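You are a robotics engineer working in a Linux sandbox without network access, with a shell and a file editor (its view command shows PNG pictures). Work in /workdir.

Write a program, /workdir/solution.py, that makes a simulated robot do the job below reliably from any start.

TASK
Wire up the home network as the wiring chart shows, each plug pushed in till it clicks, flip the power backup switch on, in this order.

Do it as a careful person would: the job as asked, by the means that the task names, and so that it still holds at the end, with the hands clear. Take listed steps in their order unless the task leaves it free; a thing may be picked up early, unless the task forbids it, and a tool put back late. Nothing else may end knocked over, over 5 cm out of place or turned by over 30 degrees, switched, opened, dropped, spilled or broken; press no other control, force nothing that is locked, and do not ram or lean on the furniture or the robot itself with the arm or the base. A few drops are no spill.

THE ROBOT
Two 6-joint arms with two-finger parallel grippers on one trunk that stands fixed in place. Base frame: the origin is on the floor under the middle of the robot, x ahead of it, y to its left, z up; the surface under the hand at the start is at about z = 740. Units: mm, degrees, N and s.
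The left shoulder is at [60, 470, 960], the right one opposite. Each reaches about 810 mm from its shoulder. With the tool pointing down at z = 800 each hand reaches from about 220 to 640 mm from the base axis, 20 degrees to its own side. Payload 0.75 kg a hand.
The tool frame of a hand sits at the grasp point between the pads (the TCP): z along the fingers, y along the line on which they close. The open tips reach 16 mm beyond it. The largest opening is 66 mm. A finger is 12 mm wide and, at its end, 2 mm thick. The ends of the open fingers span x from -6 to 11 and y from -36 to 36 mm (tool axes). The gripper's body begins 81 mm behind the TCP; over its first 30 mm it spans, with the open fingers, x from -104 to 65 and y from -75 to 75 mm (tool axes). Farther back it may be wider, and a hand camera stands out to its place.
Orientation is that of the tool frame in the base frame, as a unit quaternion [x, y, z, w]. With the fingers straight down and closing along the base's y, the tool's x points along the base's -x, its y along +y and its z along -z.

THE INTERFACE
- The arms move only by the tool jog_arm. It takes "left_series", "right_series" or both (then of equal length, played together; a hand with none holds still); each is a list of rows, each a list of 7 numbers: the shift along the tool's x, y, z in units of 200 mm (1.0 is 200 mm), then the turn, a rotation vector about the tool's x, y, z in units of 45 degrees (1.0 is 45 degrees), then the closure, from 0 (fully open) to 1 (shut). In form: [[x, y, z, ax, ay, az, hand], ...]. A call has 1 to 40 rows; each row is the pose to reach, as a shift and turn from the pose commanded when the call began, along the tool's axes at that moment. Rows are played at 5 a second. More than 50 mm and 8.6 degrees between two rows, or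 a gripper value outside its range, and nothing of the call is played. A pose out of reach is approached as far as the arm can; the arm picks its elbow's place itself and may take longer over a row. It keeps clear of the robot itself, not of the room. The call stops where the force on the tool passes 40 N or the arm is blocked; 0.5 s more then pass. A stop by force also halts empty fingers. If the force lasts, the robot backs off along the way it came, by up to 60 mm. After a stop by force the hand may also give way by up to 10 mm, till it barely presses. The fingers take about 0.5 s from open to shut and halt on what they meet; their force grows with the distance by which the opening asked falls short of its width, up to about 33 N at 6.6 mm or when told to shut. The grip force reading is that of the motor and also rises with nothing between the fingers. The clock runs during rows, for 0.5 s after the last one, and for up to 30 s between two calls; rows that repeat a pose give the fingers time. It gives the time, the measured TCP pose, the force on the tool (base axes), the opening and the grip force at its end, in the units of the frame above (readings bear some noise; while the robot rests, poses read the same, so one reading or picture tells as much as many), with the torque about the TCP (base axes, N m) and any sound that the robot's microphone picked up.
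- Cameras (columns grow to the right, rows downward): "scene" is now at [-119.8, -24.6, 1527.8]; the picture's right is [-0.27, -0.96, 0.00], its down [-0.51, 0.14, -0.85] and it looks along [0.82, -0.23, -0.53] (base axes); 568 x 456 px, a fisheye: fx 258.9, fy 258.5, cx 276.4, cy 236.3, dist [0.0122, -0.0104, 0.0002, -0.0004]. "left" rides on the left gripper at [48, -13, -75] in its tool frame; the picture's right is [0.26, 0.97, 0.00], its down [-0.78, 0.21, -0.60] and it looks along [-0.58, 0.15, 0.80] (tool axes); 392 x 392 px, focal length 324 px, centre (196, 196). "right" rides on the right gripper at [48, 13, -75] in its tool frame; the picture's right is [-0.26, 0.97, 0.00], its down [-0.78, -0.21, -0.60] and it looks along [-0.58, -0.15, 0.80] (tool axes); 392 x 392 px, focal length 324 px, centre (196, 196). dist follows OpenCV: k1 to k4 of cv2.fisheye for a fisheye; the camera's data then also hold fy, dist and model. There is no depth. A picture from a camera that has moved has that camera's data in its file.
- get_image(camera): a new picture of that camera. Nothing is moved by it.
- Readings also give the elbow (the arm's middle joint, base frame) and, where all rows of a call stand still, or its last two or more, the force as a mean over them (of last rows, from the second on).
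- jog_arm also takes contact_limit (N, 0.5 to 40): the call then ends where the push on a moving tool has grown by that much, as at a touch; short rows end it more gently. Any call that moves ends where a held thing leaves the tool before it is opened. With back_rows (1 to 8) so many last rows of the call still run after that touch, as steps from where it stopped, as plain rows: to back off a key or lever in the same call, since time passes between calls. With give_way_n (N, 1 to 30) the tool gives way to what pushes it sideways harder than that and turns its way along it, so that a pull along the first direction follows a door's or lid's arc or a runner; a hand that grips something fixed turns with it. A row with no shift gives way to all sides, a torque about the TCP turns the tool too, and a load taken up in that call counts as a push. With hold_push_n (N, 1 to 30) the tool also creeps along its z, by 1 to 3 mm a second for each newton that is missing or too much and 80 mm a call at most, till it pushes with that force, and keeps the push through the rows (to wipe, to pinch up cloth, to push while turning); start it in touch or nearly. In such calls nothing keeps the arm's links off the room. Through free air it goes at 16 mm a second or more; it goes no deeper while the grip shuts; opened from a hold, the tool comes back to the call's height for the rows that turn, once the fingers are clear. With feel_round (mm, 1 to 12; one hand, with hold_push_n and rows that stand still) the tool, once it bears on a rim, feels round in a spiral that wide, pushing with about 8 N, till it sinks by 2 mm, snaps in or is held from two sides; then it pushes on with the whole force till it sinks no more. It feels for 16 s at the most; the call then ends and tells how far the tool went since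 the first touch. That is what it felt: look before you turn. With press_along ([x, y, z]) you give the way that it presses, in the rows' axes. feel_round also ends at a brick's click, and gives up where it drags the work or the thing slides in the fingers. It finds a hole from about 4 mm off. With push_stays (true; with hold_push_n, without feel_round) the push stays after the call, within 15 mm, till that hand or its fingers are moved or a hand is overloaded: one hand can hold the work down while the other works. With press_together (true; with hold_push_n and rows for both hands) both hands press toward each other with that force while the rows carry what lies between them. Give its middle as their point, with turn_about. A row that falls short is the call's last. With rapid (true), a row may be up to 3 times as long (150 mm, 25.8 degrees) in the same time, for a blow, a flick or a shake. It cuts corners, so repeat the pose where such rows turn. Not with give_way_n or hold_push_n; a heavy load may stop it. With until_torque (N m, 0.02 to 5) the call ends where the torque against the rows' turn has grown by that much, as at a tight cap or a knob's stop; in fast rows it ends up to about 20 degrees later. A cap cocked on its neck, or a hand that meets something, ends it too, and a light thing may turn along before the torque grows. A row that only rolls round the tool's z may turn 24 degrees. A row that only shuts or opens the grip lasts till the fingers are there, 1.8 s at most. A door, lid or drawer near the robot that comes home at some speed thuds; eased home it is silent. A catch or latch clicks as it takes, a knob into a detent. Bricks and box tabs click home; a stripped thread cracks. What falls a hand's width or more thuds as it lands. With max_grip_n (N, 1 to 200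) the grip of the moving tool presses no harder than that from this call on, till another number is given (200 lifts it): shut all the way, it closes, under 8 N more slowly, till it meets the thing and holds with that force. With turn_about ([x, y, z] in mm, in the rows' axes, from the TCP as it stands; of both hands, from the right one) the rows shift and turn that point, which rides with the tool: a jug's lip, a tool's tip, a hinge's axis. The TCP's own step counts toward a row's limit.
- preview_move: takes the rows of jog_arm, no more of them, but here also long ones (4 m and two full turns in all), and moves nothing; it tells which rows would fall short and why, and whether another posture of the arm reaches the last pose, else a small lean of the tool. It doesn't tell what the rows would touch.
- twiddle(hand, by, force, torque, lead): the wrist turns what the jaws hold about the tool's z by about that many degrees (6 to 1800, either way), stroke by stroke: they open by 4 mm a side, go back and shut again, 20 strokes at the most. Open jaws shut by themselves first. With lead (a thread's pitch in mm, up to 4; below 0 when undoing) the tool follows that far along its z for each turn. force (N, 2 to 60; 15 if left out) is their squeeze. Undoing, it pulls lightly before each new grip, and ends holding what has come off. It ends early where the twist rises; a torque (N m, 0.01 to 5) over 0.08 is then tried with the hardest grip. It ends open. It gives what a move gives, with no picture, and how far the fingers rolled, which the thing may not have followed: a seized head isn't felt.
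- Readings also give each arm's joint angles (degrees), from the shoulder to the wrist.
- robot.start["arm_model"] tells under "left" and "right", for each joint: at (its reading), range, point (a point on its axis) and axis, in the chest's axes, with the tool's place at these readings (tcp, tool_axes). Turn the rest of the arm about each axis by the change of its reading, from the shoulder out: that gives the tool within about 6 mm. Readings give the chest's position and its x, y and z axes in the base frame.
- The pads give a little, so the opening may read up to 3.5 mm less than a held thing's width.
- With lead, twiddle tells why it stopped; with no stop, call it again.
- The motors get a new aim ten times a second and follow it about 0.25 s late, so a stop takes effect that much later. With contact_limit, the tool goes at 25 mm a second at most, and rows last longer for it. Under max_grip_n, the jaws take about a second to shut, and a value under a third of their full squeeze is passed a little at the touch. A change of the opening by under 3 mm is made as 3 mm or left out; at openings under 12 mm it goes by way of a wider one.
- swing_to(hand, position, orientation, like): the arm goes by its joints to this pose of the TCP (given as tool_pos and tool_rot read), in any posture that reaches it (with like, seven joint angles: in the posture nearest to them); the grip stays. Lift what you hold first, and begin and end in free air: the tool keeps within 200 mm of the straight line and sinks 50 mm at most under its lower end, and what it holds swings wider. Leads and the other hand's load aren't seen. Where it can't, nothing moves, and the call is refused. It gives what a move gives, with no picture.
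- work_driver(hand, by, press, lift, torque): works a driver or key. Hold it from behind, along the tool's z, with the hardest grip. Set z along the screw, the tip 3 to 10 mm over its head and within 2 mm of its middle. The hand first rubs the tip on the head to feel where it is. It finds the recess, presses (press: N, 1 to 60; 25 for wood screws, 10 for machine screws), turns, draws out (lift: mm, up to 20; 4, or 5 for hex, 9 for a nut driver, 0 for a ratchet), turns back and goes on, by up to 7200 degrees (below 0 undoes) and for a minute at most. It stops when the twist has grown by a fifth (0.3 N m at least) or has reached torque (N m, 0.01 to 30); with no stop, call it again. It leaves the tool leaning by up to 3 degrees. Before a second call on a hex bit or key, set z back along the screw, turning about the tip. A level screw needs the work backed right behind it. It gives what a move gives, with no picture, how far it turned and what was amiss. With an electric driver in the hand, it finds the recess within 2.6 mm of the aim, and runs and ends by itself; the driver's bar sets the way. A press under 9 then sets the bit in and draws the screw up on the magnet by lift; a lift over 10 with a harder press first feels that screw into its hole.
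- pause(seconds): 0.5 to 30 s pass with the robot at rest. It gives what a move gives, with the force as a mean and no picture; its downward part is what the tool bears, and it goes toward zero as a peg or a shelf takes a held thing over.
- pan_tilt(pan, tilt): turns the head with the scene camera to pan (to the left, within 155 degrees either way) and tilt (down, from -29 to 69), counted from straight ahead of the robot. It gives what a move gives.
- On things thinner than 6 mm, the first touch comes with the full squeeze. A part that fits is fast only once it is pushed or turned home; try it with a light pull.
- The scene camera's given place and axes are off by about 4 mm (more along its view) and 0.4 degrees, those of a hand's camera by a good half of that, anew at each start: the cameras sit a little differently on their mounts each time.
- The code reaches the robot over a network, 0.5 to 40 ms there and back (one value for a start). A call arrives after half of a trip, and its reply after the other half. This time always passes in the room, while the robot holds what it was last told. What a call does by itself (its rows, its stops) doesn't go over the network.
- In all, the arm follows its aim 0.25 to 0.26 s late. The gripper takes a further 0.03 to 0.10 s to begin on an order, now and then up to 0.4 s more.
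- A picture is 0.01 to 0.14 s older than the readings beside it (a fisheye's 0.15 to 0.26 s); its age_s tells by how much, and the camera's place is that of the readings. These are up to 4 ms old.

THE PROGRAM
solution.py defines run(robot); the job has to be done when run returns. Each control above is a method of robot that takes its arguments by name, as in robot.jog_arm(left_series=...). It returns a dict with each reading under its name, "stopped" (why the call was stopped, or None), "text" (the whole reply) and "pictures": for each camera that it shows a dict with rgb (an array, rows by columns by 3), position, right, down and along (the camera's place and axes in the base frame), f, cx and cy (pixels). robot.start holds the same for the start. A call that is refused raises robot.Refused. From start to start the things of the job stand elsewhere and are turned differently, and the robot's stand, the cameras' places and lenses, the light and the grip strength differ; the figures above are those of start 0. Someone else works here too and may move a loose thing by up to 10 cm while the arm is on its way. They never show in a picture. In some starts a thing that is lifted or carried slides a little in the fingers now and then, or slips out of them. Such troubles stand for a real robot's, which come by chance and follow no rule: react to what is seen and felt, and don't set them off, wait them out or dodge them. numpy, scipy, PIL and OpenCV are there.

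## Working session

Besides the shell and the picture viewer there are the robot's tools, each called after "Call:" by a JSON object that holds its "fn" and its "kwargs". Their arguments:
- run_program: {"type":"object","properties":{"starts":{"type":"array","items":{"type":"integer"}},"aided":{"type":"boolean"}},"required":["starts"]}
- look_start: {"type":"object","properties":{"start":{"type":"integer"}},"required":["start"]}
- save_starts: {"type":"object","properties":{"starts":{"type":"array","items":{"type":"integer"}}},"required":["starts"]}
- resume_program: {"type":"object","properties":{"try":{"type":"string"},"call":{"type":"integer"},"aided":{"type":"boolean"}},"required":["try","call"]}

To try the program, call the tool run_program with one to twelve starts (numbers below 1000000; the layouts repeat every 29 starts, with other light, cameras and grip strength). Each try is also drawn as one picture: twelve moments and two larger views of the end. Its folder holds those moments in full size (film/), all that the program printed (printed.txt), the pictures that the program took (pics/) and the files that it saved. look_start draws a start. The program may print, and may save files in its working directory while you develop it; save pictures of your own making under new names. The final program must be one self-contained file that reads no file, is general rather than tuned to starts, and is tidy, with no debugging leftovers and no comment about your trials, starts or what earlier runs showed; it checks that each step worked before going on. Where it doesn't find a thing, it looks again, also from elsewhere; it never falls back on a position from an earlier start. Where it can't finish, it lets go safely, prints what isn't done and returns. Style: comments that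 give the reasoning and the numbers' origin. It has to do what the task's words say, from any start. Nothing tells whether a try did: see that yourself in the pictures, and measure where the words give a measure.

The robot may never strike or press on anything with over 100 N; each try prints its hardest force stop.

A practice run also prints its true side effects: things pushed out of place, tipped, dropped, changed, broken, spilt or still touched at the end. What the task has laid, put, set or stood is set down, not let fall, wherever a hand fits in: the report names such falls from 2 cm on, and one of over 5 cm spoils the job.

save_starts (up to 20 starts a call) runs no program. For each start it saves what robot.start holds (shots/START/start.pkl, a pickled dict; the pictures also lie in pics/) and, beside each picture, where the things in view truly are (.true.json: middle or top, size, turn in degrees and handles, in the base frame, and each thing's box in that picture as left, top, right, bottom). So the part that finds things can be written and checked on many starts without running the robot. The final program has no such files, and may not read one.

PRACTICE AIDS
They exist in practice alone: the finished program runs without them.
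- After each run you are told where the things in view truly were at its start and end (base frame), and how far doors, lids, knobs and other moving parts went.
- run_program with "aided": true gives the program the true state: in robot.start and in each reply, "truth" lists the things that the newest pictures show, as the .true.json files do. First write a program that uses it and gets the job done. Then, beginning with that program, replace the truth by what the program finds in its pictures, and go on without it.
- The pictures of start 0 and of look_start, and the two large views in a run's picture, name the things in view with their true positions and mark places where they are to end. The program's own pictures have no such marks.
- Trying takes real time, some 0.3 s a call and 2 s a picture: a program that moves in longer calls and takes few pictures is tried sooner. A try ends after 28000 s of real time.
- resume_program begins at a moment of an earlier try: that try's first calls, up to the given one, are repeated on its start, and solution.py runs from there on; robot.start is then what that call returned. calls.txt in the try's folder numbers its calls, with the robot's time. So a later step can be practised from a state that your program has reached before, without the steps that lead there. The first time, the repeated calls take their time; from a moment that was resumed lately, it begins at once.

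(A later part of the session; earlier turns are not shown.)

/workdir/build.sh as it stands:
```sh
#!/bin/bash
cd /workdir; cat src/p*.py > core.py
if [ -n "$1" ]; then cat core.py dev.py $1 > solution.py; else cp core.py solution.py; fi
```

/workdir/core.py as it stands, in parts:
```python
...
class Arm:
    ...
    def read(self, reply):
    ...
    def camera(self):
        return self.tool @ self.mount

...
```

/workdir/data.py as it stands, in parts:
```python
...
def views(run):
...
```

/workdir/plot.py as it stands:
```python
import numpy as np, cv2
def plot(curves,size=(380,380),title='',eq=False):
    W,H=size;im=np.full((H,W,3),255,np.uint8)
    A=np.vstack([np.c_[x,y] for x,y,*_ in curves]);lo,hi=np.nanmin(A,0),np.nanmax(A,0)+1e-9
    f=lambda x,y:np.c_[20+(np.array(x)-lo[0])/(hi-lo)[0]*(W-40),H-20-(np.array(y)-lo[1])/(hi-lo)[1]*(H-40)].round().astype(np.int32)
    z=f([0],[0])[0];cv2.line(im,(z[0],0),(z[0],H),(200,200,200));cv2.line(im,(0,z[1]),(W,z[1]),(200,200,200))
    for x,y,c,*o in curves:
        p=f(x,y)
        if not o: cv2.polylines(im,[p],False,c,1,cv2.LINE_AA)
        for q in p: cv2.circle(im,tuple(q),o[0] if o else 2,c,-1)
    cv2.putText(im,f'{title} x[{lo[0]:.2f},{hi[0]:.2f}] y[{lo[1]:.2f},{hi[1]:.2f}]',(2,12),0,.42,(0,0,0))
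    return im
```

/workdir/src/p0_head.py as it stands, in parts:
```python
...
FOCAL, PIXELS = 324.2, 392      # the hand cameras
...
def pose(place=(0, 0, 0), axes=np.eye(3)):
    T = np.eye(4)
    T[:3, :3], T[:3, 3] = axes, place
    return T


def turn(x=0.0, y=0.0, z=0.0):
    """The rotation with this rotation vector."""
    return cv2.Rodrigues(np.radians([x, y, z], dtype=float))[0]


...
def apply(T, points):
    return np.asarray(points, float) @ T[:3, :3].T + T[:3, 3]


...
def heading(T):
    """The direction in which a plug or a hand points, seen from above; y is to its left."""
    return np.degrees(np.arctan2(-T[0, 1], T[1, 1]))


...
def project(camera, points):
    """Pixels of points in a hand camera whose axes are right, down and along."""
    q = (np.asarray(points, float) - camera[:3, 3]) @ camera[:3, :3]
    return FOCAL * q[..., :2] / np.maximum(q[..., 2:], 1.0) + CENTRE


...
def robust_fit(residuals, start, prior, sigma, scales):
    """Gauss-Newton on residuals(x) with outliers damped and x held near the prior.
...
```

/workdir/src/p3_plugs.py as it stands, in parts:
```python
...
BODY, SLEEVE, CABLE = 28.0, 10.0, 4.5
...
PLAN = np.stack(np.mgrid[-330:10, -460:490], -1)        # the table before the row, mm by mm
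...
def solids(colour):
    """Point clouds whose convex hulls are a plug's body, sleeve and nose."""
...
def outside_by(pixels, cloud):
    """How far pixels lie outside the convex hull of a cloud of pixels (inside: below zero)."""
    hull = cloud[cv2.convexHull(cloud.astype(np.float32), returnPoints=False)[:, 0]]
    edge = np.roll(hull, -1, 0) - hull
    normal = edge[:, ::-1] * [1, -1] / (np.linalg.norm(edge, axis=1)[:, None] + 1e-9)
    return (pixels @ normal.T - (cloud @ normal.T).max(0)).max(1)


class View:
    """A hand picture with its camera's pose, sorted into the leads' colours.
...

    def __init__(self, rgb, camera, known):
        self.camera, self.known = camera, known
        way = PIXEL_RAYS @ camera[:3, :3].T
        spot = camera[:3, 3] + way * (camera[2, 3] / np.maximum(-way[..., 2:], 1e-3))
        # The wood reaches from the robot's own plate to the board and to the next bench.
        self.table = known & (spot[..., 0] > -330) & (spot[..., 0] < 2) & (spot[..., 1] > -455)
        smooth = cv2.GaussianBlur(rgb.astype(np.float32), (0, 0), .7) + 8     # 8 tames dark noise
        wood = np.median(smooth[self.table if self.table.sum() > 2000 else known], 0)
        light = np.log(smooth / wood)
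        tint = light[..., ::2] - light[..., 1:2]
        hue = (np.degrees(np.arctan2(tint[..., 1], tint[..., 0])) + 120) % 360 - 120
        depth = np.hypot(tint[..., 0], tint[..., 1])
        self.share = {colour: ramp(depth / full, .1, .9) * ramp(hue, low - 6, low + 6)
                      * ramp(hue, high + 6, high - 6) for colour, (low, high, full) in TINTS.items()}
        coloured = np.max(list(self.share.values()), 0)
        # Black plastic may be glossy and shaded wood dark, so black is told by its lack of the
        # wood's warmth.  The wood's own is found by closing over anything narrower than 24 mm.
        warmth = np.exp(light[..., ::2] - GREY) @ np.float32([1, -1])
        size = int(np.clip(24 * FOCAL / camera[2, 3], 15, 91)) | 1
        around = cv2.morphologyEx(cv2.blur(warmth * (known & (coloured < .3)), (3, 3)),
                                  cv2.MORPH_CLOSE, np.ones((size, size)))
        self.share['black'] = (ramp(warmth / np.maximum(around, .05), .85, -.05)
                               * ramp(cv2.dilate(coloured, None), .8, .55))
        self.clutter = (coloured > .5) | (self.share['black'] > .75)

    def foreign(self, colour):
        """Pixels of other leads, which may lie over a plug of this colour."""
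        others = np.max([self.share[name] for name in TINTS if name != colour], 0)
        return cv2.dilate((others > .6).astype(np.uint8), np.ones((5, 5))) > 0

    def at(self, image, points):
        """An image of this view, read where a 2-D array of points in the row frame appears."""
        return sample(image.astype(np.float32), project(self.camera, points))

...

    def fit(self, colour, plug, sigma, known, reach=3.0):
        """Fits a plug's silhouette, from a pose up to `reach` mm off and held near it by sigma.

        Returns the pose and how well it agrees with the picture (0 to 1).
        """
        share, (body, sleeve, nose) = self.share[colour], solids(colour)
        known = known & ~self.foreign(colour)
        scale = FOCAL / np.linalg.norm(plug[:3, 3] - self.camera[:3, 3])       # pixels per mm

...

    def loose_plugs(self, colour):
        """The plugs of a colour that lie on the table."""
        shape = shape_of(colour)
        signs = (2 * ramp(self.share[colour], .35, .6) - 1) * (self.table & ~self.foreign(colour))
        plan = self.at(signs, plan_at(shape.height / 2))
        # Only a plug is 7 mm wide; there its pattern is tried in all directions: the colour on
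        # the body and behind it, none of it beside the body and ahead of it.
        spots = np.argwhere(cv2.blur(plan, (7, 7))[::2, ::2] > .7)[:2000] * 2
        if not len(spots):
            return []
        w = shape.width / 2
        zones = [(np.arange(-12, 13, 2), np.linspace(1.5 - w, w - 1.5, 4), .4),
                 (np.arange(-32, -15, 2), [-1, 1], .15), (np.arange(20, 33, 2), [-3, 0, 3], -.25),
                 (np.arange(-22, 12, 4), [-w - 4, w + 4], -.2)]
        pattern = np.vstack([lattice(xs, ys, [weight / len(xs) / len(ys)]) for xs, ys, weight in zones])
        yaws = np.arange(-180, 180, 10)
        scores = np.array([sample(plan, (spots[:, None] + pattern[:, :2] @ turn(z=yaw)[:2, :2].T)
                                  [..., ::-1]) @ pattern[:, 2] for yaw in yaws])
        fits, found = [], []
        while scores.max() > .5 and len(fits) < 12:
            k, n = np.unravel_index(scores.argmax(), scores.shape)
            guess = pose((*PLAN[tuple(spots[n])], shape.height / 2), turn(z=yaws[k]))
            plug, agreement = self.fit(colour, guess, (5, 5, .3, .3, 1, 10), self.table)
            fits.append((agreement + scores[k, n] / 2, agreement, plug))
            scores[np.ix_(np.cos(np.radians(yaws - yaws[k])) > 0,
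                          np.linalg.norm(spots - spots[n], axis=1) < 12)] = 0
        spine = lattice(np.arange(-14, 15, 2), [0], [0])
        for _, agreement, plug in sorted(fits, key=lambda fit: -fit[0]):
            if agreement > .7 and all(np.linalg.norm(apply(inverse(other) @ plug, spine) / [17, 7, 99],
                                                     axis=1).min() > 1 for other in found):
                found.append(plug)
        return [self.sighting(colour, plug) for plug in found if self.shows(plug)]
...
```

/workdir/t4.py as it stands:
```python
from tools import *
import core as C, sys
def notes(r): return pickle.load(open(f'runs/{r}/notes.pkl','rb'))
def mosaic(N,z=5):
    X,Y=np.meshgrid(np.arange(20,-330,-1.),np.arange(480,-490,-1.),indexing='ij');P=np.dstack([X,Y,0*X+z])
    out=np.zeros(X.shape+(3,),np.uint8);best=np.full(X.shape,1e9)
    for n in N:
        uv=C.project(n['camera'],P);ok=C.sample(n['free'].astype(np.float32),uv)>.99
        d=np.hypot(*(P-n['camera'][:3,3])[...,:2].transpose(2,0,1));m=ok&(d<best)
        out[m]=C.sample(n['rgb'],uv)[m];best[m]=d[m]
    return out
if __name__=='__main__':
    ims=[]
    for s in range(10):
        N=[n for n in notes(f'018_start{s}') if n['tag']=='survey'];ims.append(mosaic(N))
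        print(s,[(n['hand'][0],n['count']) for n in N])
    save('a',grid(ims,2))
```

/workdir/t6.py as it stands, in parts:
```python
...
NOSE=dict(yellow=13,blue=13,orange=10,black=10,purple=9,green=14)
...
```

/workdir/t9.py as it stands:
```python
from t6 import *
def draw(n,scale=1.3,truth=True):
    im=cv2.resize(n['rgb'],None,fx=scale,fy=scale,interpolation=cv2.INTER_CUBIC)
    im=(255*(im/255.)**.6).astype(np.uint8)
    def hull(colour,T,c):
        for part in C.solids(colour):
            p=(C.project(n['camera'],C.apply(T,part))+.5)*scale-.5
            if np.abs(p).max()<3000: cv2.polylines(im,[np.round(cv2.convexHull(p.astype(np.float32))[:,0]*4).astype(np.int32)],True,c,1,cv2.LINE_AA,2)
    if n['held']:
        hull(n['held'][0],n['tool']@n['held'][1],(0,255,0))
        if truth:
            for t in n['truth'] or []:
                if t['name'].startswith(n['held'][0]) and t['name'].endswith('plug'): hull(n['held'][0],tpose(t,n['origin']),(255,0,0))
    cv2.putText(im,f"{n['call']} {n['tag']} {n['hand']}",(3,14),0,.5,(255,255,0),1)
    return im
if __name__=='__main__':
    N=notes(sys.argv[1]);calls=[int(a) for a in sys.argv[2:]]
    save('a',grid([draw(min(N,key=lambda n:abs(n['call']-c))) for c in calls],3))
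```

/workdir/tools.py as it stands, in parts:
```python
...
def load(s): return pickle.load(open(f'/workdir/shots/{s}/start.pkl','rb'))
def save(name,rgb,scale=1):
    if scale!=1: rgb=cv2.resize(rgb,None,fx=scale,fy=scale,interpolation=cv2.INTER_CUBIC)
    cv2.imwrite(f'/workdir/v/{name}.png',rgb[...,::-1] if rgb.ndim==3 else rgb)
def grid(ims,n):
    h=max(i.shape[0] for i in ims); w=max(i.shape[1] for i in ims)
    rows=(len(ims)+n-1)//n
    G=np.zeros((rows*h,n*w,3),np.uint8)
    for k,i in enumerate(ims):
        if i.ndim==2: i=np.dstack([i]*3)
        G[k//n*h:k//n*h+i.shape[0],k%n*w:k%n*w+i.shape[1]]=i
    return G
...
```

View /workdir/v/a.png

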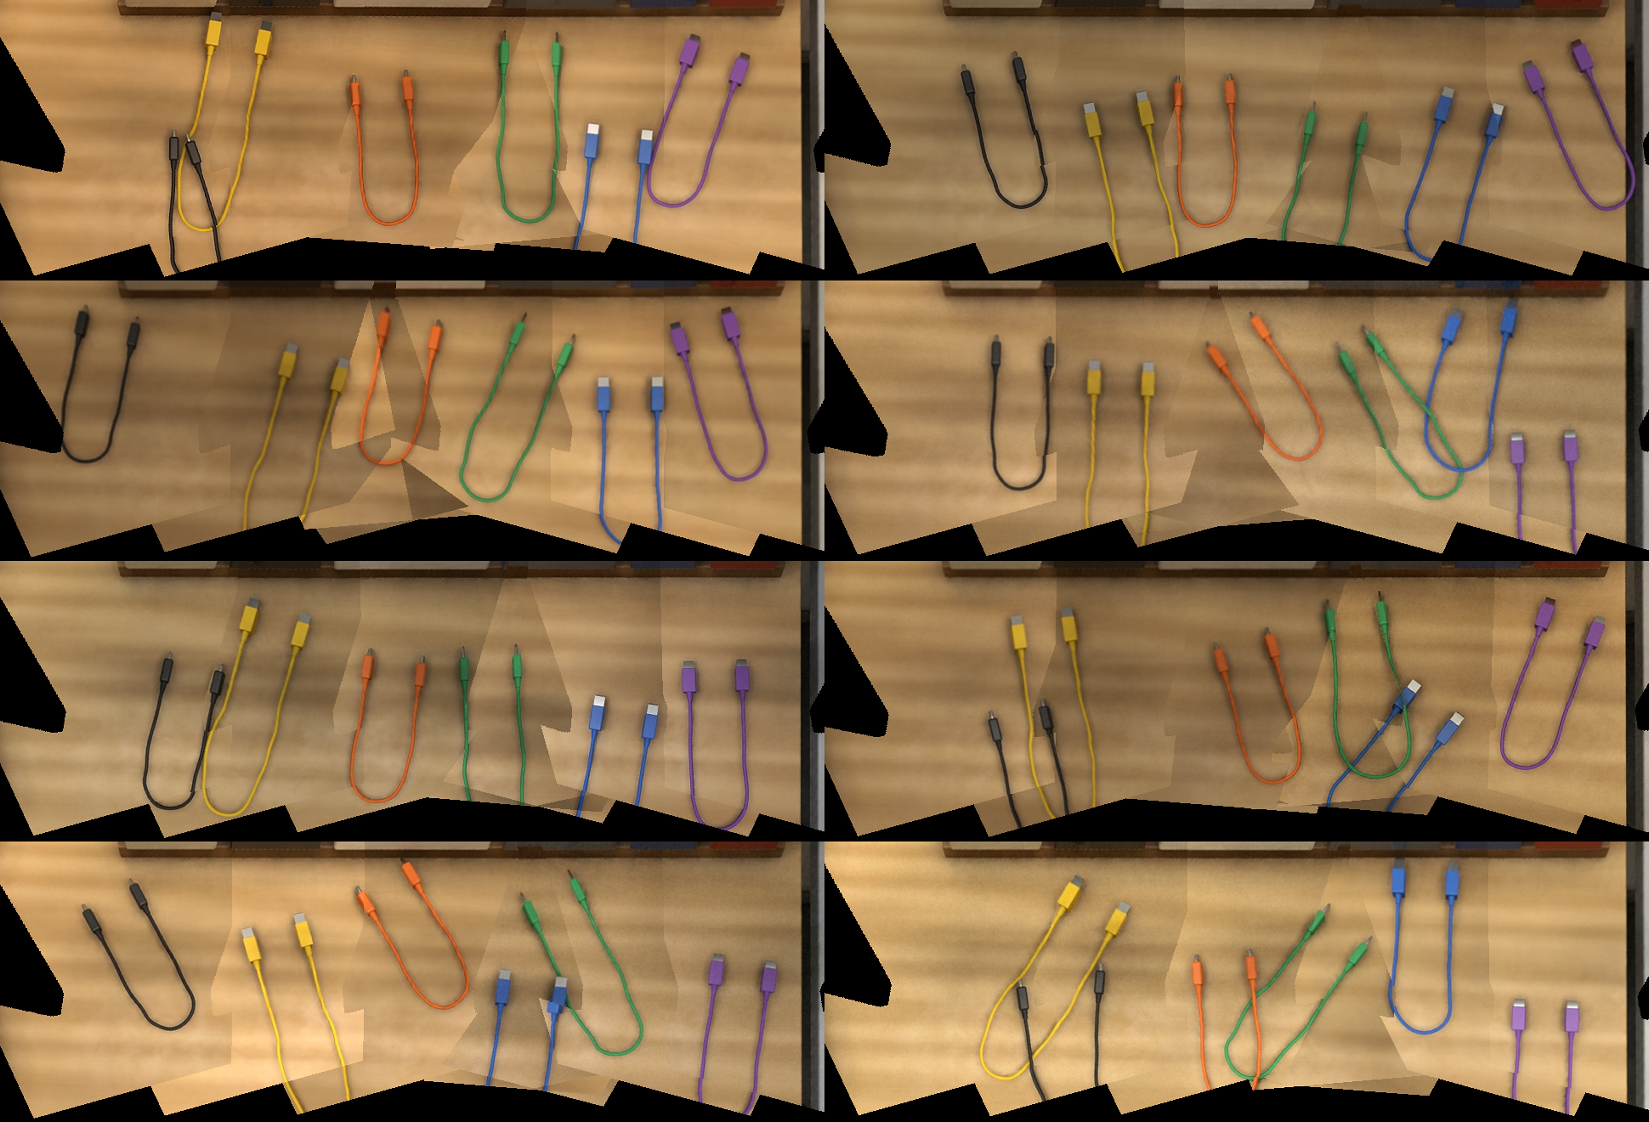

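```bash
cd /workdir; python - <<'EOF'
from t6 import *
N=notes('019_start1')
for c in (1747,1778,1782,1080):
    n=min(N,key=lambda n:abs(n['call']-c))
    for t in n['truth']:
        if t['name'].startswith('blue' if c>1500 else 'orange'): print(c,t)
ims=[]
for c,(x,y) in ((1747,(195,180)),(1778,(205,170)),(1782,(195,125)),(1796,(195,180)),(1759,(195,170)),(1080,(200,110))):
    n=min(N,key=lambda n:abs(n['call']-c));ims.append(cv2.resize(n['rgb'][y-50:y+50,x-50:x+50],None,fx=4,fy=4,interpolation=cv2.INTER_CUBIC))
save('a',grid(ims,3))
EOF
```

```text
1747 {'name': 'blue network lead', 'centre': [405.0, -121.0, 755.0], 'corners': [[386.0, -264.0, 746.0], [386.0, -264.0, 746.0], [512.0, -46.0, 780.0], [404.0, -61.0, 757.0]], 'top_z': 780.0}
1747 {'name': 'blue network plug', 'centre': [387.0, -288.0, 746.0], 'size': [14.0, 13.0, 51.0], 'yaw': -178.0, 'tilt': 90, 'foot_top_z': [740.0, 753.0]}
1747 {'name': 'blue tape gun', 'centre': [412.0, 614.0, 769.0], 'size': [307.0, 125.0, 58.0], 'yaw': 10.0, 'tilt': 0, 'foot_top_z': [740.0, 798.0], 'handles': [[323.0, 581.0, 769.0]]}
1778 {'name': 'blue network lead', 'centre': [406.0, -47.0, 765.0], 'corners': [[360.0, -22.0, 743.0], [386.0, -94.0, 771.0], [512.0, -46.0, 780.0], [512.0, -46.0, 780.0]], 'top_z': 784.0}
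1778 {'name': 'blue network plug', 'centre': [535.0, -46.0, 780.0], 'size': [14.0, 13.0, 51.0], 'yaw': -90.0, 'tilt': 90, 'foot_top_z': [773.0, 787.0]}
1778 {'name': 'blue network plug', 'centre': [392.0, 1.0, 750.0], 'size': [14.0, 13.0, 51.0], 'yaw': -147.0, 'tilt': 99, 'foot_top_z': [738.0, 761.0]}
1782 {'name': 'blue network lead', 'centre': [406.0, -48.0, 765.0], 'corners': [[360.0, -22.0, 743.0], [386.0, -94.0, 771.0], [512.0, -46.0, 780.0], [512.0, -46.0, 780.0]], 'top_z': 784.0}
1782 {'name': 'blue network plug', 'centre': [392.0, 1.0, 750.0], 'size': [14.0, 13.0, 51.0], 'yaw': -147.0, 'tilt': 99, 'foot_top_z': [738.0, 761.0]}
1080 {'name': 'orange power lead', 'centre': [422.0, 209.0, 765.0], 'corners': [[368.0, 219.0, 758.0], [439.0, 115.0, 752.0], [512.0, 268.0, 778.0], [370.0, 227.0, 772.0]], 'top_z': 779.0}
1080 {'name': 'orange power plug', 'centre': [449.0, 96.0, 750.0], 'size': [12.0, 12.0, 48.0], 'yaw': 23.0, 'tilt': 84, 'foot_top_z': [739.0, 760.0]}
```

View /workdir/v/a.png

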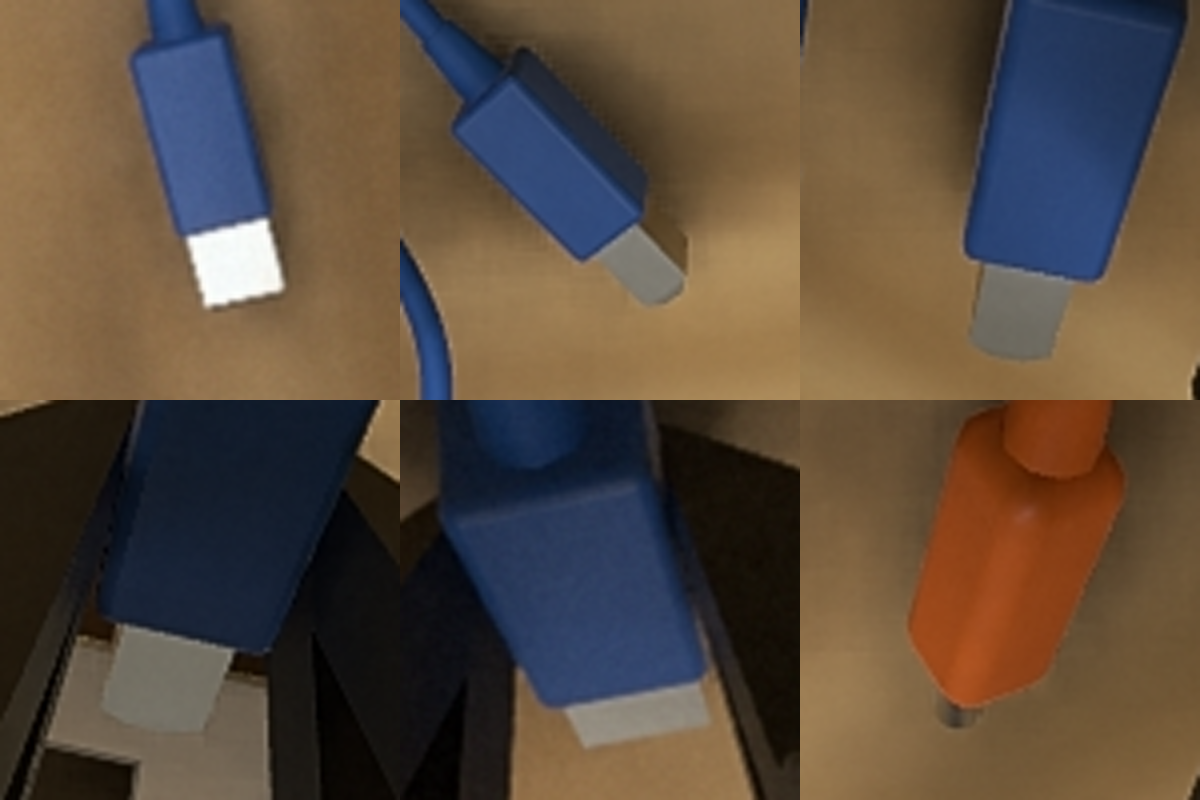

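```bash
cd /workdir; cat > t10.py <<'EOF'
import pickle,sys,numpy as np
from scipy.spatial.transform import Rotation as R
np.set_printoptions(precision=1,suppress=True,linewidth=170)
L=pickle.load(open(f'runs/{sys.argv[1]}/log.pkl','rb'))
for i in range(int(sys.argv[2]),int(sys.argv[3])):
    n,k,r=L[i]
    if n!='jog_arm': print(i,n);continue
    h='left' if 'left_series' in k else 'right';rows=np.array(k[h+'_series'])
    Rm=R.from_quat(r[h+'_tool_rot']).as_matrix()
    print(i,len(rows),'cmd',Rm@rows[-1,:3]*200,'pos',np.array(r[h+'_tool_pos']),'q',np.array(r[h+'_joint angles'])[[0,1,3,4,5,6]],'F',np.array(r[h+'_force']).round(),r['stopped'] or '',r.get('heard') or '')
EOF
python t10.py 019_start0 476 523
```

```text
476 4 cmd [  1.3  -3.3 -39.7] pos [482.9 -89.  795.9] q [ 47.4  46.7  70.9 -19.8  51.7  53.8] F [2. 2. 2.]  
477 get_image
478 3 cmd [17.3 -0.5 -0.6] pos [498.5 -91.4 790.3] q [ 46.   49.2  66.9 -19.3  53.   52. ] F [-8. -8.  1.]  
479 3 cmd [3.4 0.4 1.4] pos [502.  -90.8 791.4] q [ 45.8  49.8  65.7 -19.2  53.7  51.4] F [-8. -7.  2.]  
480 3 cmd [3.5 0.1 0.9] pos [506.7 -90.2 793.3] q [ 45.5  50.2  64.4 -18.9  54.1  50.8] F [-2. -1.  2.]  
481 3 cmd [ 3.5 -0.1  0.1] pos [509.9 -91.1 792.4] q [ 45.3  50.6  63.9 -18.9  54.1  50.5] F [-8. -8.  1.]  
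482 3 cmd [3.5 0.2 0.5] pos [512.7 -90.3 792.2] q [ 45.1  51.2  62.7 -19.   54.6  50.5] F [-8. -8.  1.]  
483 3 cmd [ 3.5 -0.1  0.5] pos [516.6 -90.1 792.5] q [ 44.9  51.8  61.6 -19.   55.1  50.3] F [-9. -8.  1.]  
484 3 cmd [ 1.5 -0.1  0.4] pos [518.7 -90.6 792.6] q [ 44.7  51.8  61.6 -18.9  54.7  49.7] F [-2. -0.  1.]  
485 3 cmd [1.5 0.  0.3] pos [519.9 -91.8 792.4] q [ 44.5  51.8  61.5 -18.8  54.7  49.4] F [-8. -7.  1.]  
486 3 cmd [1.5 0.5 0.4] pos [521.7 -90.5 794.6] q [ 44.5  52.3  60.1 -18.6  55.8  49.2] F [-10.  -9.   1.]  
487 3 cmd [-13.7   4.   14.7] pos [506.9 -90.5 787.2] q [ 45.5  50.9  64.4 -19.3  53.6  51. ] F [ 9.  9. -4.]  
488 3 cmd [ 3.5 -0.   2.5] pos [507.  -90.5 787.5] q [ 45.5  50.9  64.4 -19.3  53.6  50.8] F [-0.  1. -5.]  
489 3 cmd [ 3.4 -0.1  2.4] pos [510.1 -90.8 791. ] q [ 45.3  50.8  63.7 -19.2  54.1  50.8] F [-2. -2. -4.]  
490 3 cmd [3.4 0.1 1. ] pos [514.4 -91.1 795.3] q [ 45.   50.8  62.8 -19.   54.5  50.2] F [-3. -3. -2.]  
491 3 cmd [ 3.4  0.2 -0.8] pos [519.4 -89.1 802. ] q [ 44.7  50.8  61.6 -18.8  55.   49.7] F [-4. -5. -3.]  
492 3 cmd [ 1.5 -0.7 -3.6] pos [520.2 -89.3 802.5] q [ 44.7  50.8  61.5 -18.8  55.   49.7] F [-5. -4. -0.]  
493 3 cmd [ 1.4 -0.6 -3.8] pos [524.4 -88.6 807.5] q [ 44.4  50.9  60.5 -18.6  55.4  49.2] F [-6. -5.  2.]  
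494 4 cmd [-16.6   2.4   4.4] pos [506.8 -91.5 788.7] q [ 45.6  50.4  65.2 -19.7  53.2  51.9] F [ 9.  9. -3.]  
495 3 cmd [3.4 0.5 1.9] pos [508.8 -89.7 793. ] q [ 45.6  50.4  64.4 -19.7  53.6  51.5] F [-3. -2. -4.]  
496 3 cmd [ 3.4 -0.3  0.1] pos [511.9 -87.7 798.2] q [ 45.3  50.4  63.2 -19.   54.3  50.5] F [-5. -4. -2.]  
497 3 cmd [ 3.5 -1.2 -2. ] pos [515.6 -88.7 800.8] q [ 45.   50.4  62.8 -18.9  54.3  50.1] F [-4. -4. -0.]  
498 3 cmd [ 1.5 -0.8 -3.1] pos [518.3 -87.8 803.7] q [ 44.9  50.4  62.1 -18.9  54.6  50. ] F [-8. -7.  0.]  
499 3 cmd [ 1.5 -1.2 -4.3] pos [520.2 -88.7 804.3] q [ 44.7  50.7  61.4 -18.6  55.1  49.4] F [-8. -8.  1.]  
500 3 cmd [ 1.4 -0.9 -4.5] pos [522.5 -90.1 799.2] q [ 44.4  51.5  60.8 -18.6  55.2  49.3] F [-9. -9.  2.]  
501 3 cmd [-15.4   4.9  12.6] pos [506.1 -89.9 791.3] q [ 45.7  50.4  64.6 -19.5  53.8  51.4] F [ 9.  8. -3.]  
502 6 cmd [-7.9  0.   0. ] pos [498.4 -90.2 790.8] q [ 46.3  49.2  67.  -20.   52.9  52.6] F [10.  8. -2.]  
503 4 cmd [-14.2   0.    0. ] pos [484.3 -89.8 791.5] q [ 47.5  47.3  70.7 -20.8  51.5  54.6] F [ 8. 10. -4.]  
504 get_image
505 3 cmd [ 13.4  -5.9 -16.9] pos [497.3 -90.5 794.9] q [ 46.2  48.2  68.2 -19.6  52.   52.8] F [-8. -8.  1.]  
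506 3 cmd [ 3.4 -0.  -0.8] pos [501.6 -90.1 794.2] q [ 45.8  49.   66.6 -19.2  52.8  51.9] F [-8. -8.  1.]  
507 3 cmd [ 3.5 -0.2 -0.5] pos [505.5 -90.7 793.6] q [ 45.5  49.6  65.6 -19.1  53.1  51.3] F [-6. -6.  2.]  
508 3 cmd [ 3.5  0.  -0.3] pos [508.2 -90.7 793.2] q [ 45.5  50.1  64.8 -19.4  53.5  51.4] F [-8. -8.  1.]  
509 3 cmd [ 3.4  0.1 -0.2] pos [512.6 -90.8 794.3] q [ 45.1  50.8  63.1 -19.1  54.5  50.6] F [-9. -8.  1.]  
510 3 cmd [ 3.4  0.2 -0.6] pos [515.3 -90.8 792.8] q [ 44.9  51.4  62.3 -18.9  54.7  50.3] F [-8. -8.  1.]  
511 3 cmd [ 3.4  0.1 -0. ] pos [519.5 -90.9 792.2] q [ 44.7  52.2  60.9 -18.9  55.4  50.2] F [-9. -9.  2.]  
512 3 cmd [1.5 0.2 0.2] pos [520.8 -89.9 792.5] q [ 44.7  52.5  60.2 -19.   55.7  50.2] F [-9. -8.  2.]  
513 3 cmd [ 1.5 -0.1  0.1] pos [522.1 -89.3 792.8] q [ 44.6  52.8  59.5 -19.   56.   50.1] F [-7. -8.  1.]  
514 3 cmd [1.  0.1 0.1] pos [523.4 -90.  792.9] q [ 44.3  52.8  59.3 -18.3  56.   48.9] F [-9. -8.  2.]  
515 3 cmd [ 1.3 -0.2  0. ] pos [525.  -89.4 793.2] q [ 44.3  53.1  58.9 -18.2  56.1  48.8] F [-8. -8.  1.]  
516 3 cmd [1.6 0.9 0.4] pos [525.5 -89.6 793.4] q [ 44.2  53.1  58.7 -18.2  56.1  48.7] F [-8. -8.  1.]  
517 3 cmd [ 2.7 -1.3  1.5] pos [525.8 -88.8 793.1] q [ 44.2  53.5  58.  -17.8  56.7  48.1] F [-12.  -9.   2.]  
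518 3 cmd [ 3.3 -0.6  1.3] pos [525.9 -88.6 793.2] q [ 44.3  53.8  57.4 -18.   57.3  48.3] F [-16. -10.   2.]  
519 3 cmd [ 3.7 -1.8  2.1] pos [525.9 -88.4 793.1] q [ 44.3  53.9  57.2 -18.   57.5  48.3] F [-21. -12.   3.]  
520 3 cmd [ 3.9 -1.8  2.1] pos [525.9 -88.3 793. ] q [ 44.3  53.9  57.2 -18.1  57.5  48.4] F [-18.  -8.   2.]  
521 3 cmd [ 3.9 -2.   2.1] pos [525.9 -88.2 792.8] q [ 44.3  54.   57.1 -18.2  57.5  48.4] F [-23. -10.   2.]  
522 3 cmd [-15.4  11.2   0.2] pos [525.8 -88.  793.8] q [ 44.4  53.9  56.9 -18.1  57.9  47.9] F [-7. -5. -1.]  
```

```bash
cd /workdir; cp -r src src_019; python - <<'EOF'
s=open('src/p3_plugs.py').read()
a=s.index("    def fit(self, colour, plug, sigma, known, reach=3.0):");b=s.index("    def loose_plugs(self, colour):")
new='''    def scale(self, plug):
        """Pixels per mm at a plug."""
        return FOCAL / np.linalg.norm(plug[:3, 3] - self.camera[:3, 3])

    def outside(self, pixels, plug, *parts):
        return np.min([outside_by(pixels, project(self.camera, apply(plug, part)))
                       for part in parts], 0)

    def near_body(self, pixels, colour, plug, margin):
        """The pixels around a plug's body; the far end of the sleeve, where the cable goes on,
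        is left out."""
        body, _, nose = solids(colour)
        scale = self.scale(plug)
        pixels = pixels[np.abs(pixels - project(self.camera, plug[:3, 3])).max(1) < 32 * scale]
        near = self.outside(pixels, plug, np.vstack([body, (-BODY / 2 - 4, 0, 0)])) < margin * scale
        if colour == 'black':           # the metal nose may look black as well
            near &= self.outside(pixels, plug, nose + [3, 0, 0]) > .5 * scale
        return pixels[near]

    def outline(self, colour):
        """The places between pixels at which a colour ends, other than behind something."""
        share, known = self.share[colour], self.usable(colour)
        edges = []
        for s, k, order in ((share, known, 1), (share.T, known.T, -1)):
            row, column = np.nonzero(((s[:, 1:] > .5) != (s[:, :-1] > .5)) & k[:, 1:] & k[:, :-1])
            a, b = s[row, column], s[row, column + 1]
            edges.append(np.c_[column + (.5 - a) / (b - a), row][:, ::order])
        return np.vstack(edges)

    def agreement(self, colour, plug):
        """How well a plug in this pose agrees with the picture, from 0 to 1."""
        pixels = self.near_body(np.argwhere(self.usable(colour)[::2, ::2])[:, ::-1] * 2, colour, plug, 3)
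        model = self.outside(pixels, plug, *solids(colour)[:2]) < 0
        seen = self.share[colour][pixels[:, 1], pixels[:, 0]] > .5
        # At least 160 square mm of it have to show; a pixel here stands for four.
        return (model & seen).sum() / max((model | seen).sum(), 40 * self.scale(plug) ** 2)

'''
s=s[:a]+new+s[b:]
s=s.replace('''    def __init__(self, rgb, camera, known):
        self.camera, self.known = camera, known
''','''    def __init__(self, rgb, camera, known, holding=False):
        self.camera, self.known, self.holding = camera, known, holding
''')
s=s.replace('''    def at(self, image, points):''','''    def usable(self, colour):
        """The pixels that tell where a plug is; only a held one is seen against the devices."""
        return (self.known if self.holding else self.table) & ~self.foreign(colour)

    def at(self, image, points):''')
s=s.replace("(self.table & ~self.foreign(colour))\n        plan","self.usable(colour)\n        plan")
s=s.replace('''            guess = pose((*PLAN[tuple(spots[n])], shape.height / 2), turn(z=yaws[k]))
            plug, agreement = self.fit(colour, guess, (5, 5, .3, .3, 1, 10), self.table)
''','''            guess = pose((*PLAN[tuple(spots[n])], 0), turn(z=yaws[k]))
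            plug, agreement = fit_lying(colour, [self], guess, lean=2)
''')
s+='''

def fit_plug(colour, views, place, start, prior, sigma, reach=3.0):
    """Fits the numbers that place() makes a pose of to a plug's outline in some views.

    It may begin up to `reach` mm off.  Returns the pose and its agreement with the pictures.
    """
    parts, outlines = solids(colour)[:2], [view.outline(colour) for view in views]
    x = np.array(start, float)
    for margin, scales in ((reach + 4, np.array([1, .7, .5, .35]) * reach * views[-1].scale(place(x))),
                           (4, (1.5, 1, .7, .7))):
        near = [view.near_body(outline, colour, place(x), margin) for view, outline in zip(views, outlines)]

        def residuals(x):
            return np.concatenate([view.outside(pixels, place(x), *parts) for view, pixels in zip(views, near)])

        # Neighbouring points of an outline share their errors: all together count as some 30.
        weight = np.sqrt(30 * len(views) / (sum(map(len, near)) + 1))
        x = robust_fit(residuals, x, prior, np.multiply(sigma, weight), scales)
    return place(x), np.mean([view.agreement(colour, place(x)) for view in views])


def resting(colour, x, y, lift, roll, tilt, yaw):
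    """The pose of a plug whose lowest point is `lift` over the table."""
    axes = turn(z=yaw) @ turn(y=tilt) @ turn(x=roll)
    return pose((x, y, lift - (np.vstack(solids(colour)) @ axes[2]).min()), axes)


def fit_lying(colour, views, guess, lean, roll=0.0):
    """Fits a loose plug.  Its cable may hold it tilted by about `lean`, and rolled by twice that."""
    prior = np.array([*guess[:2, 3], 0, roll, 0, heading(guess)])
    return fit_plug(colour, views, lambda x: resting(colour, *x), prior, prior,
                    (5, 5, lean / 5, 2 * lean, lean, 10))
'''
open('src/p3_plugs.py','w').write(s)
EOF
./build.sh; cat > t11.py <<'EOF'
from t6 import *
import time
from scipy.spatial.transform import Rotation as R
np.set_printoptions(precision=1,suppress=True,linewidth=170)
def V(n): return C.View(n['rgb'],n['camera'],n['free'])
for run in sys.argv[1:]:
    N=notes(run);tr={int(l[1:l.index(']')]):l.split() for l in open(f'runs/{run}/trace.txt') if 'TAKE' in l}
    for i,n in enumerate(N):
        if n['tag']=='take' and n['call']<2100:
            p=N[i-1];k=max(c for c in tr if c<n['call']);col=tr[k][2]
            vs=[V(p),V(n)];pl=vs[0].loose_plugs(col)
            if not pl: print(k,col,'none');continue
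            g=min(pl,key=lambda s:np.linalg.norm((s.pose-n['tool'])[:2,3])).pose
            t0=time.time();F=[C.fit_lying(col,vs,g,8,r) for r in (0,-35,35,90)];dt=time.time()-t0
            P,a=max(F,key=lambda f:f[1])
            t=min([t for t in n['truth'] if t['name'].startswith(col) and t['name'].endswith('plug')],key=lambda t:np.linalg.norm(t['centre']-n['origin']-P[:3,3]))
            c=C.apply(P,((NOSE[col]-10)/2,0,0));e=R.from_matrix(P[:3,:3]).as_euler('ZYX',degrees=True)
            print(k,col,'agr',(np.array([f[1] for f in F])*100).round().astype(int),'ypr',e,'ttilt',90-t['tilt'],'dpos',C.turn(z=-e[0])@(c-(t['centre']-n['origin'])),f'{dt:.1f}s')
EOF
python t11.py 019_start0 019_start1
```

```text
67 yellow agr [97 97 95 96] ypr [-9.  -1.6 -0.7] ttilt 0 dpos [ 0.6 -0.3 -0.3] 0.2s
122 yellow agr [97 97 94 96] ypr [-14.7  -1.7  -1.9] ttilt 0 dpos [-0.4  0.2  0.5] 0.2s
178 orange agr [98 97 96 98] ypr [6.4 0.1 2.9] ttilt 0 dpos [ 0.2 -0.   0.1] 0.2s
232 orange agr [97 97 95 97] ypr [-28.7   1.    0.3] ttilt 0 dpos [0.9 0.2 0.2] 0.2s
288 black agr [93 94 94 93] ypr [-7.1  2.4  6.8] ttilt 0 dpos [ 1.6  1.1 -0.8] 0.2s
344 green agr [96 95 96 96] ypr [-1.8  0.9 -3.4] ttilt 0 dpos [ 0.6 -0.5 -0.8] 0.2s
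404 green agr [96 96 96 96] ypr [31.3  1.1 -3.3] ttilt 0 dpos [ 1.5  0.3 -0.6] 0.2s
458 purple agr [97 97 92 92] ypr [-20.7  -0.1  -2. ] ttilt 0 dpos [-0.1 -0.8  0.9] 0.2s
611 purple agr [97 95 93 92] ypr [-33.4   0.9  -1.9] ttilt 2 dpos [ 0.7 -0.5  1.4] 0.2s
665 black agr [98 97 97 98] ypr [133.6  10.7 -17.6] ttilt 9 dpos [ 1.7  0.1 -2.2] 0.2s
687 blue agr [96 96 96 96] ypr [-9.9  1.6 -1.3] ttilt 0 dpos [ 0.5 -0.3  1.1] 0.3s
717 blue agr [97 94 97 95] ypr [ 1.9  1.4 -1. ] ttilt 0 dpos [-0.1 -0.3  1.6] 0.3s
750 blue agr [96 95 96 97] ypr [14.6  2.6 88.4] ttilt 0 dpos [-1.3 -0.1  2.1] 0.3s
806 blue agr [94 88 93 93] ypr [-78.1   1.2  11.2] ttilt 0 dpos [ 1.1 -1.8  1.1] 0.3s
916 black agr [97 97 96 97] ypr [133.3   8.8 -14.7] ttilt 8 dpos [ 1.7  1.2 -3.2] 0.3s
947 black agr [93 94 93 93] ypr [36.1 17.4  5.5] ttilt 19 dpos [ 2.1  0.6 -2.3] 0.2s
1220 black agr [93 94 94 93] ypr [32.7 11.7  6.7] ttilt 14 dpos [ 2.1  1.5 -2.9] 0.1s
1491 black agr [94 94 94 94] ypr [31.4 15.2  3.6] ttilt 15 dpos [ 2.1  0.8 -2.4] 0.2s
1762 black agr [97 97 96 97] ypr [37.7  4.8 -8.9] ttilt 2 dpos [0.8 0.  0. ] 0.2s
2030 black agr [96 96 95 96] ypr [30.1  7.3 -6.7] ttilt 5 dpos [ 1.6  0.8 -1.4] 0.2s
66 green agr [95 95 95 95] ypr [-12.7   3.1  -5.9] ttilt 0 dpos [ 0.8 -0.7 -0.2] 0.2s
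121 orange agr [98 98 97 98] ypr [3.3 1.4 3. ] ttilt 0 dpos [-0.5 -0.4  0.9] 0.2s
207 black agr [40 41 41 40] ypr [-17.8  -9.6  -4.1] ttilt 0 dpos [ 122.2 -550.4    1.5] 0.2s
273 purple agr [96 96 92 91] ypr [23.7 -0.8 -2.6] ttilt 0 dpos [-0.6 -0.5  0.5] 0.2s
336 green agr [96 95 96 96] ypr [69.8  6.6 -3.7] ttilt 3 dpos [ 0.2  0.4 -0. ] 0.2s
410 yellow agr [85 83 83 85] ypr [21.2 -2.2  0.9] ttilt -1 dpos [0.  0.1 0.1] 0.2s
503 yellow agr [94 94 94 94] ypr [26.7 -0.  -2.7] ttilt 0 dpos [0.1 0.3 0.8] 0.2s
613 orange none
801 black agr [95 94 95 95] ypr [83.5  5.8  7.3] ttilt 4 dpos [ 1.7  1.2 -0.9] 0.2s
1076 orange agr [95 95 95 95] ypr [-59.9   5.8 -38.3] ttilt 6 dpos [ 1.1 -0.2 -0.4] 0.2s
1111 black agr [96 96 96 96] ypr [60.1  6.7  4.7] ttilt 5 dpos [ 2.3  1.4 -1.3] 0.2s
1179 orange agr [96 95 95 96] ypr [-62.    5.5 -30.6] ttilt 5 dpos [ 0.6 -1.1  0.3] 0.2s
1213 blue agr [96 96 96 96] ypr [-18.    1.6  -4.1] ttilt 0 dpos [ 0.2 -1.   1. ] 0.1s
1254 purple agr [96 98 91 92] ypr [-47.8  18.8 -15.7] ttilt 19 dpos [ 1.1 -2.1  0.1] 0.2s
1531 blue none
1589 purple agr [96 95 94 89] ypr [-65.5   8.6  -1.6] ttilt 8 dpos [ 0.2 -1.6  1.1] 0.2s
1616 purple agr [97 93 91 92] ypr [-17.1   5.3   0.3] ttilt 5 dpos [ 0.4 -0.5  0.5] 0.2s
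1671 orange agr [93 93 93 93] ypr [-59.6   4.8 -31.1] ttilt 5 dpos [ 0.7 -0.8 -0.1] 0.1s
1692 orange agr [95 95 95 95] ypr [-56.5   4.7 -30.2] ttilt 5 dpos [ 0.6 -0.7 -0.2] 0.2s
1747 blue agr [97 95 97 97] ypr [-88.6   1.1  -3.9] ttilt 0 dpos [ 0.5 -2.   2.1] 0.2s
1778 blue agr [89 85 89 94] ypr [33.5 -7.3 92.2] ttilt -9 dpos [-0.7  0.7  0.8] 0.2s
1897 blue agr [95 95 93 96] ypr [ 45.4 -10.4  87.5] ttilt -12 dpos [0.3 1.7 0.8] 0.2s
2095 blue agr [96 95 92 97] ypr [36.1 -5.8 82.7] ttilt -7 dpos [-0.2  1.7  1.3] 0.2s
```

```bash
cd /workdir; python - <<'EOF'
from t9 import *
N=notes('019_start1');ims=[]
for c in (207,613,1531):
    i=min(range(len(N)),key=lambda i:abs(N[i]['call']-c))
    for n in N[i-1:i+2]:
        v=C.View(n['rgb'],n['camera'],n['free']);print(n['call'],n['tag'],[(s.colour[:3],*s.pose[:2,3].round().astype(int).tolist()) for col in ('black','orange','blue') for s in v.loose_plugs(col)])
        ims.append(draw(n,1))
save('a',grid(ims,3))
EOF
```

```text
205 look [('blu', -109, -247)]
207 look [('bla', -116, -310), ('blu', -128, -307)]
212 take [('bla', -62, 252)]
611 look [('blu', -109, -248)]
613 look [('blu', -135, -328)]
618 take [('ora', -65, 127)]
1529 look []
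1531 look []
1536 take [('blu', -140, -205)]
```

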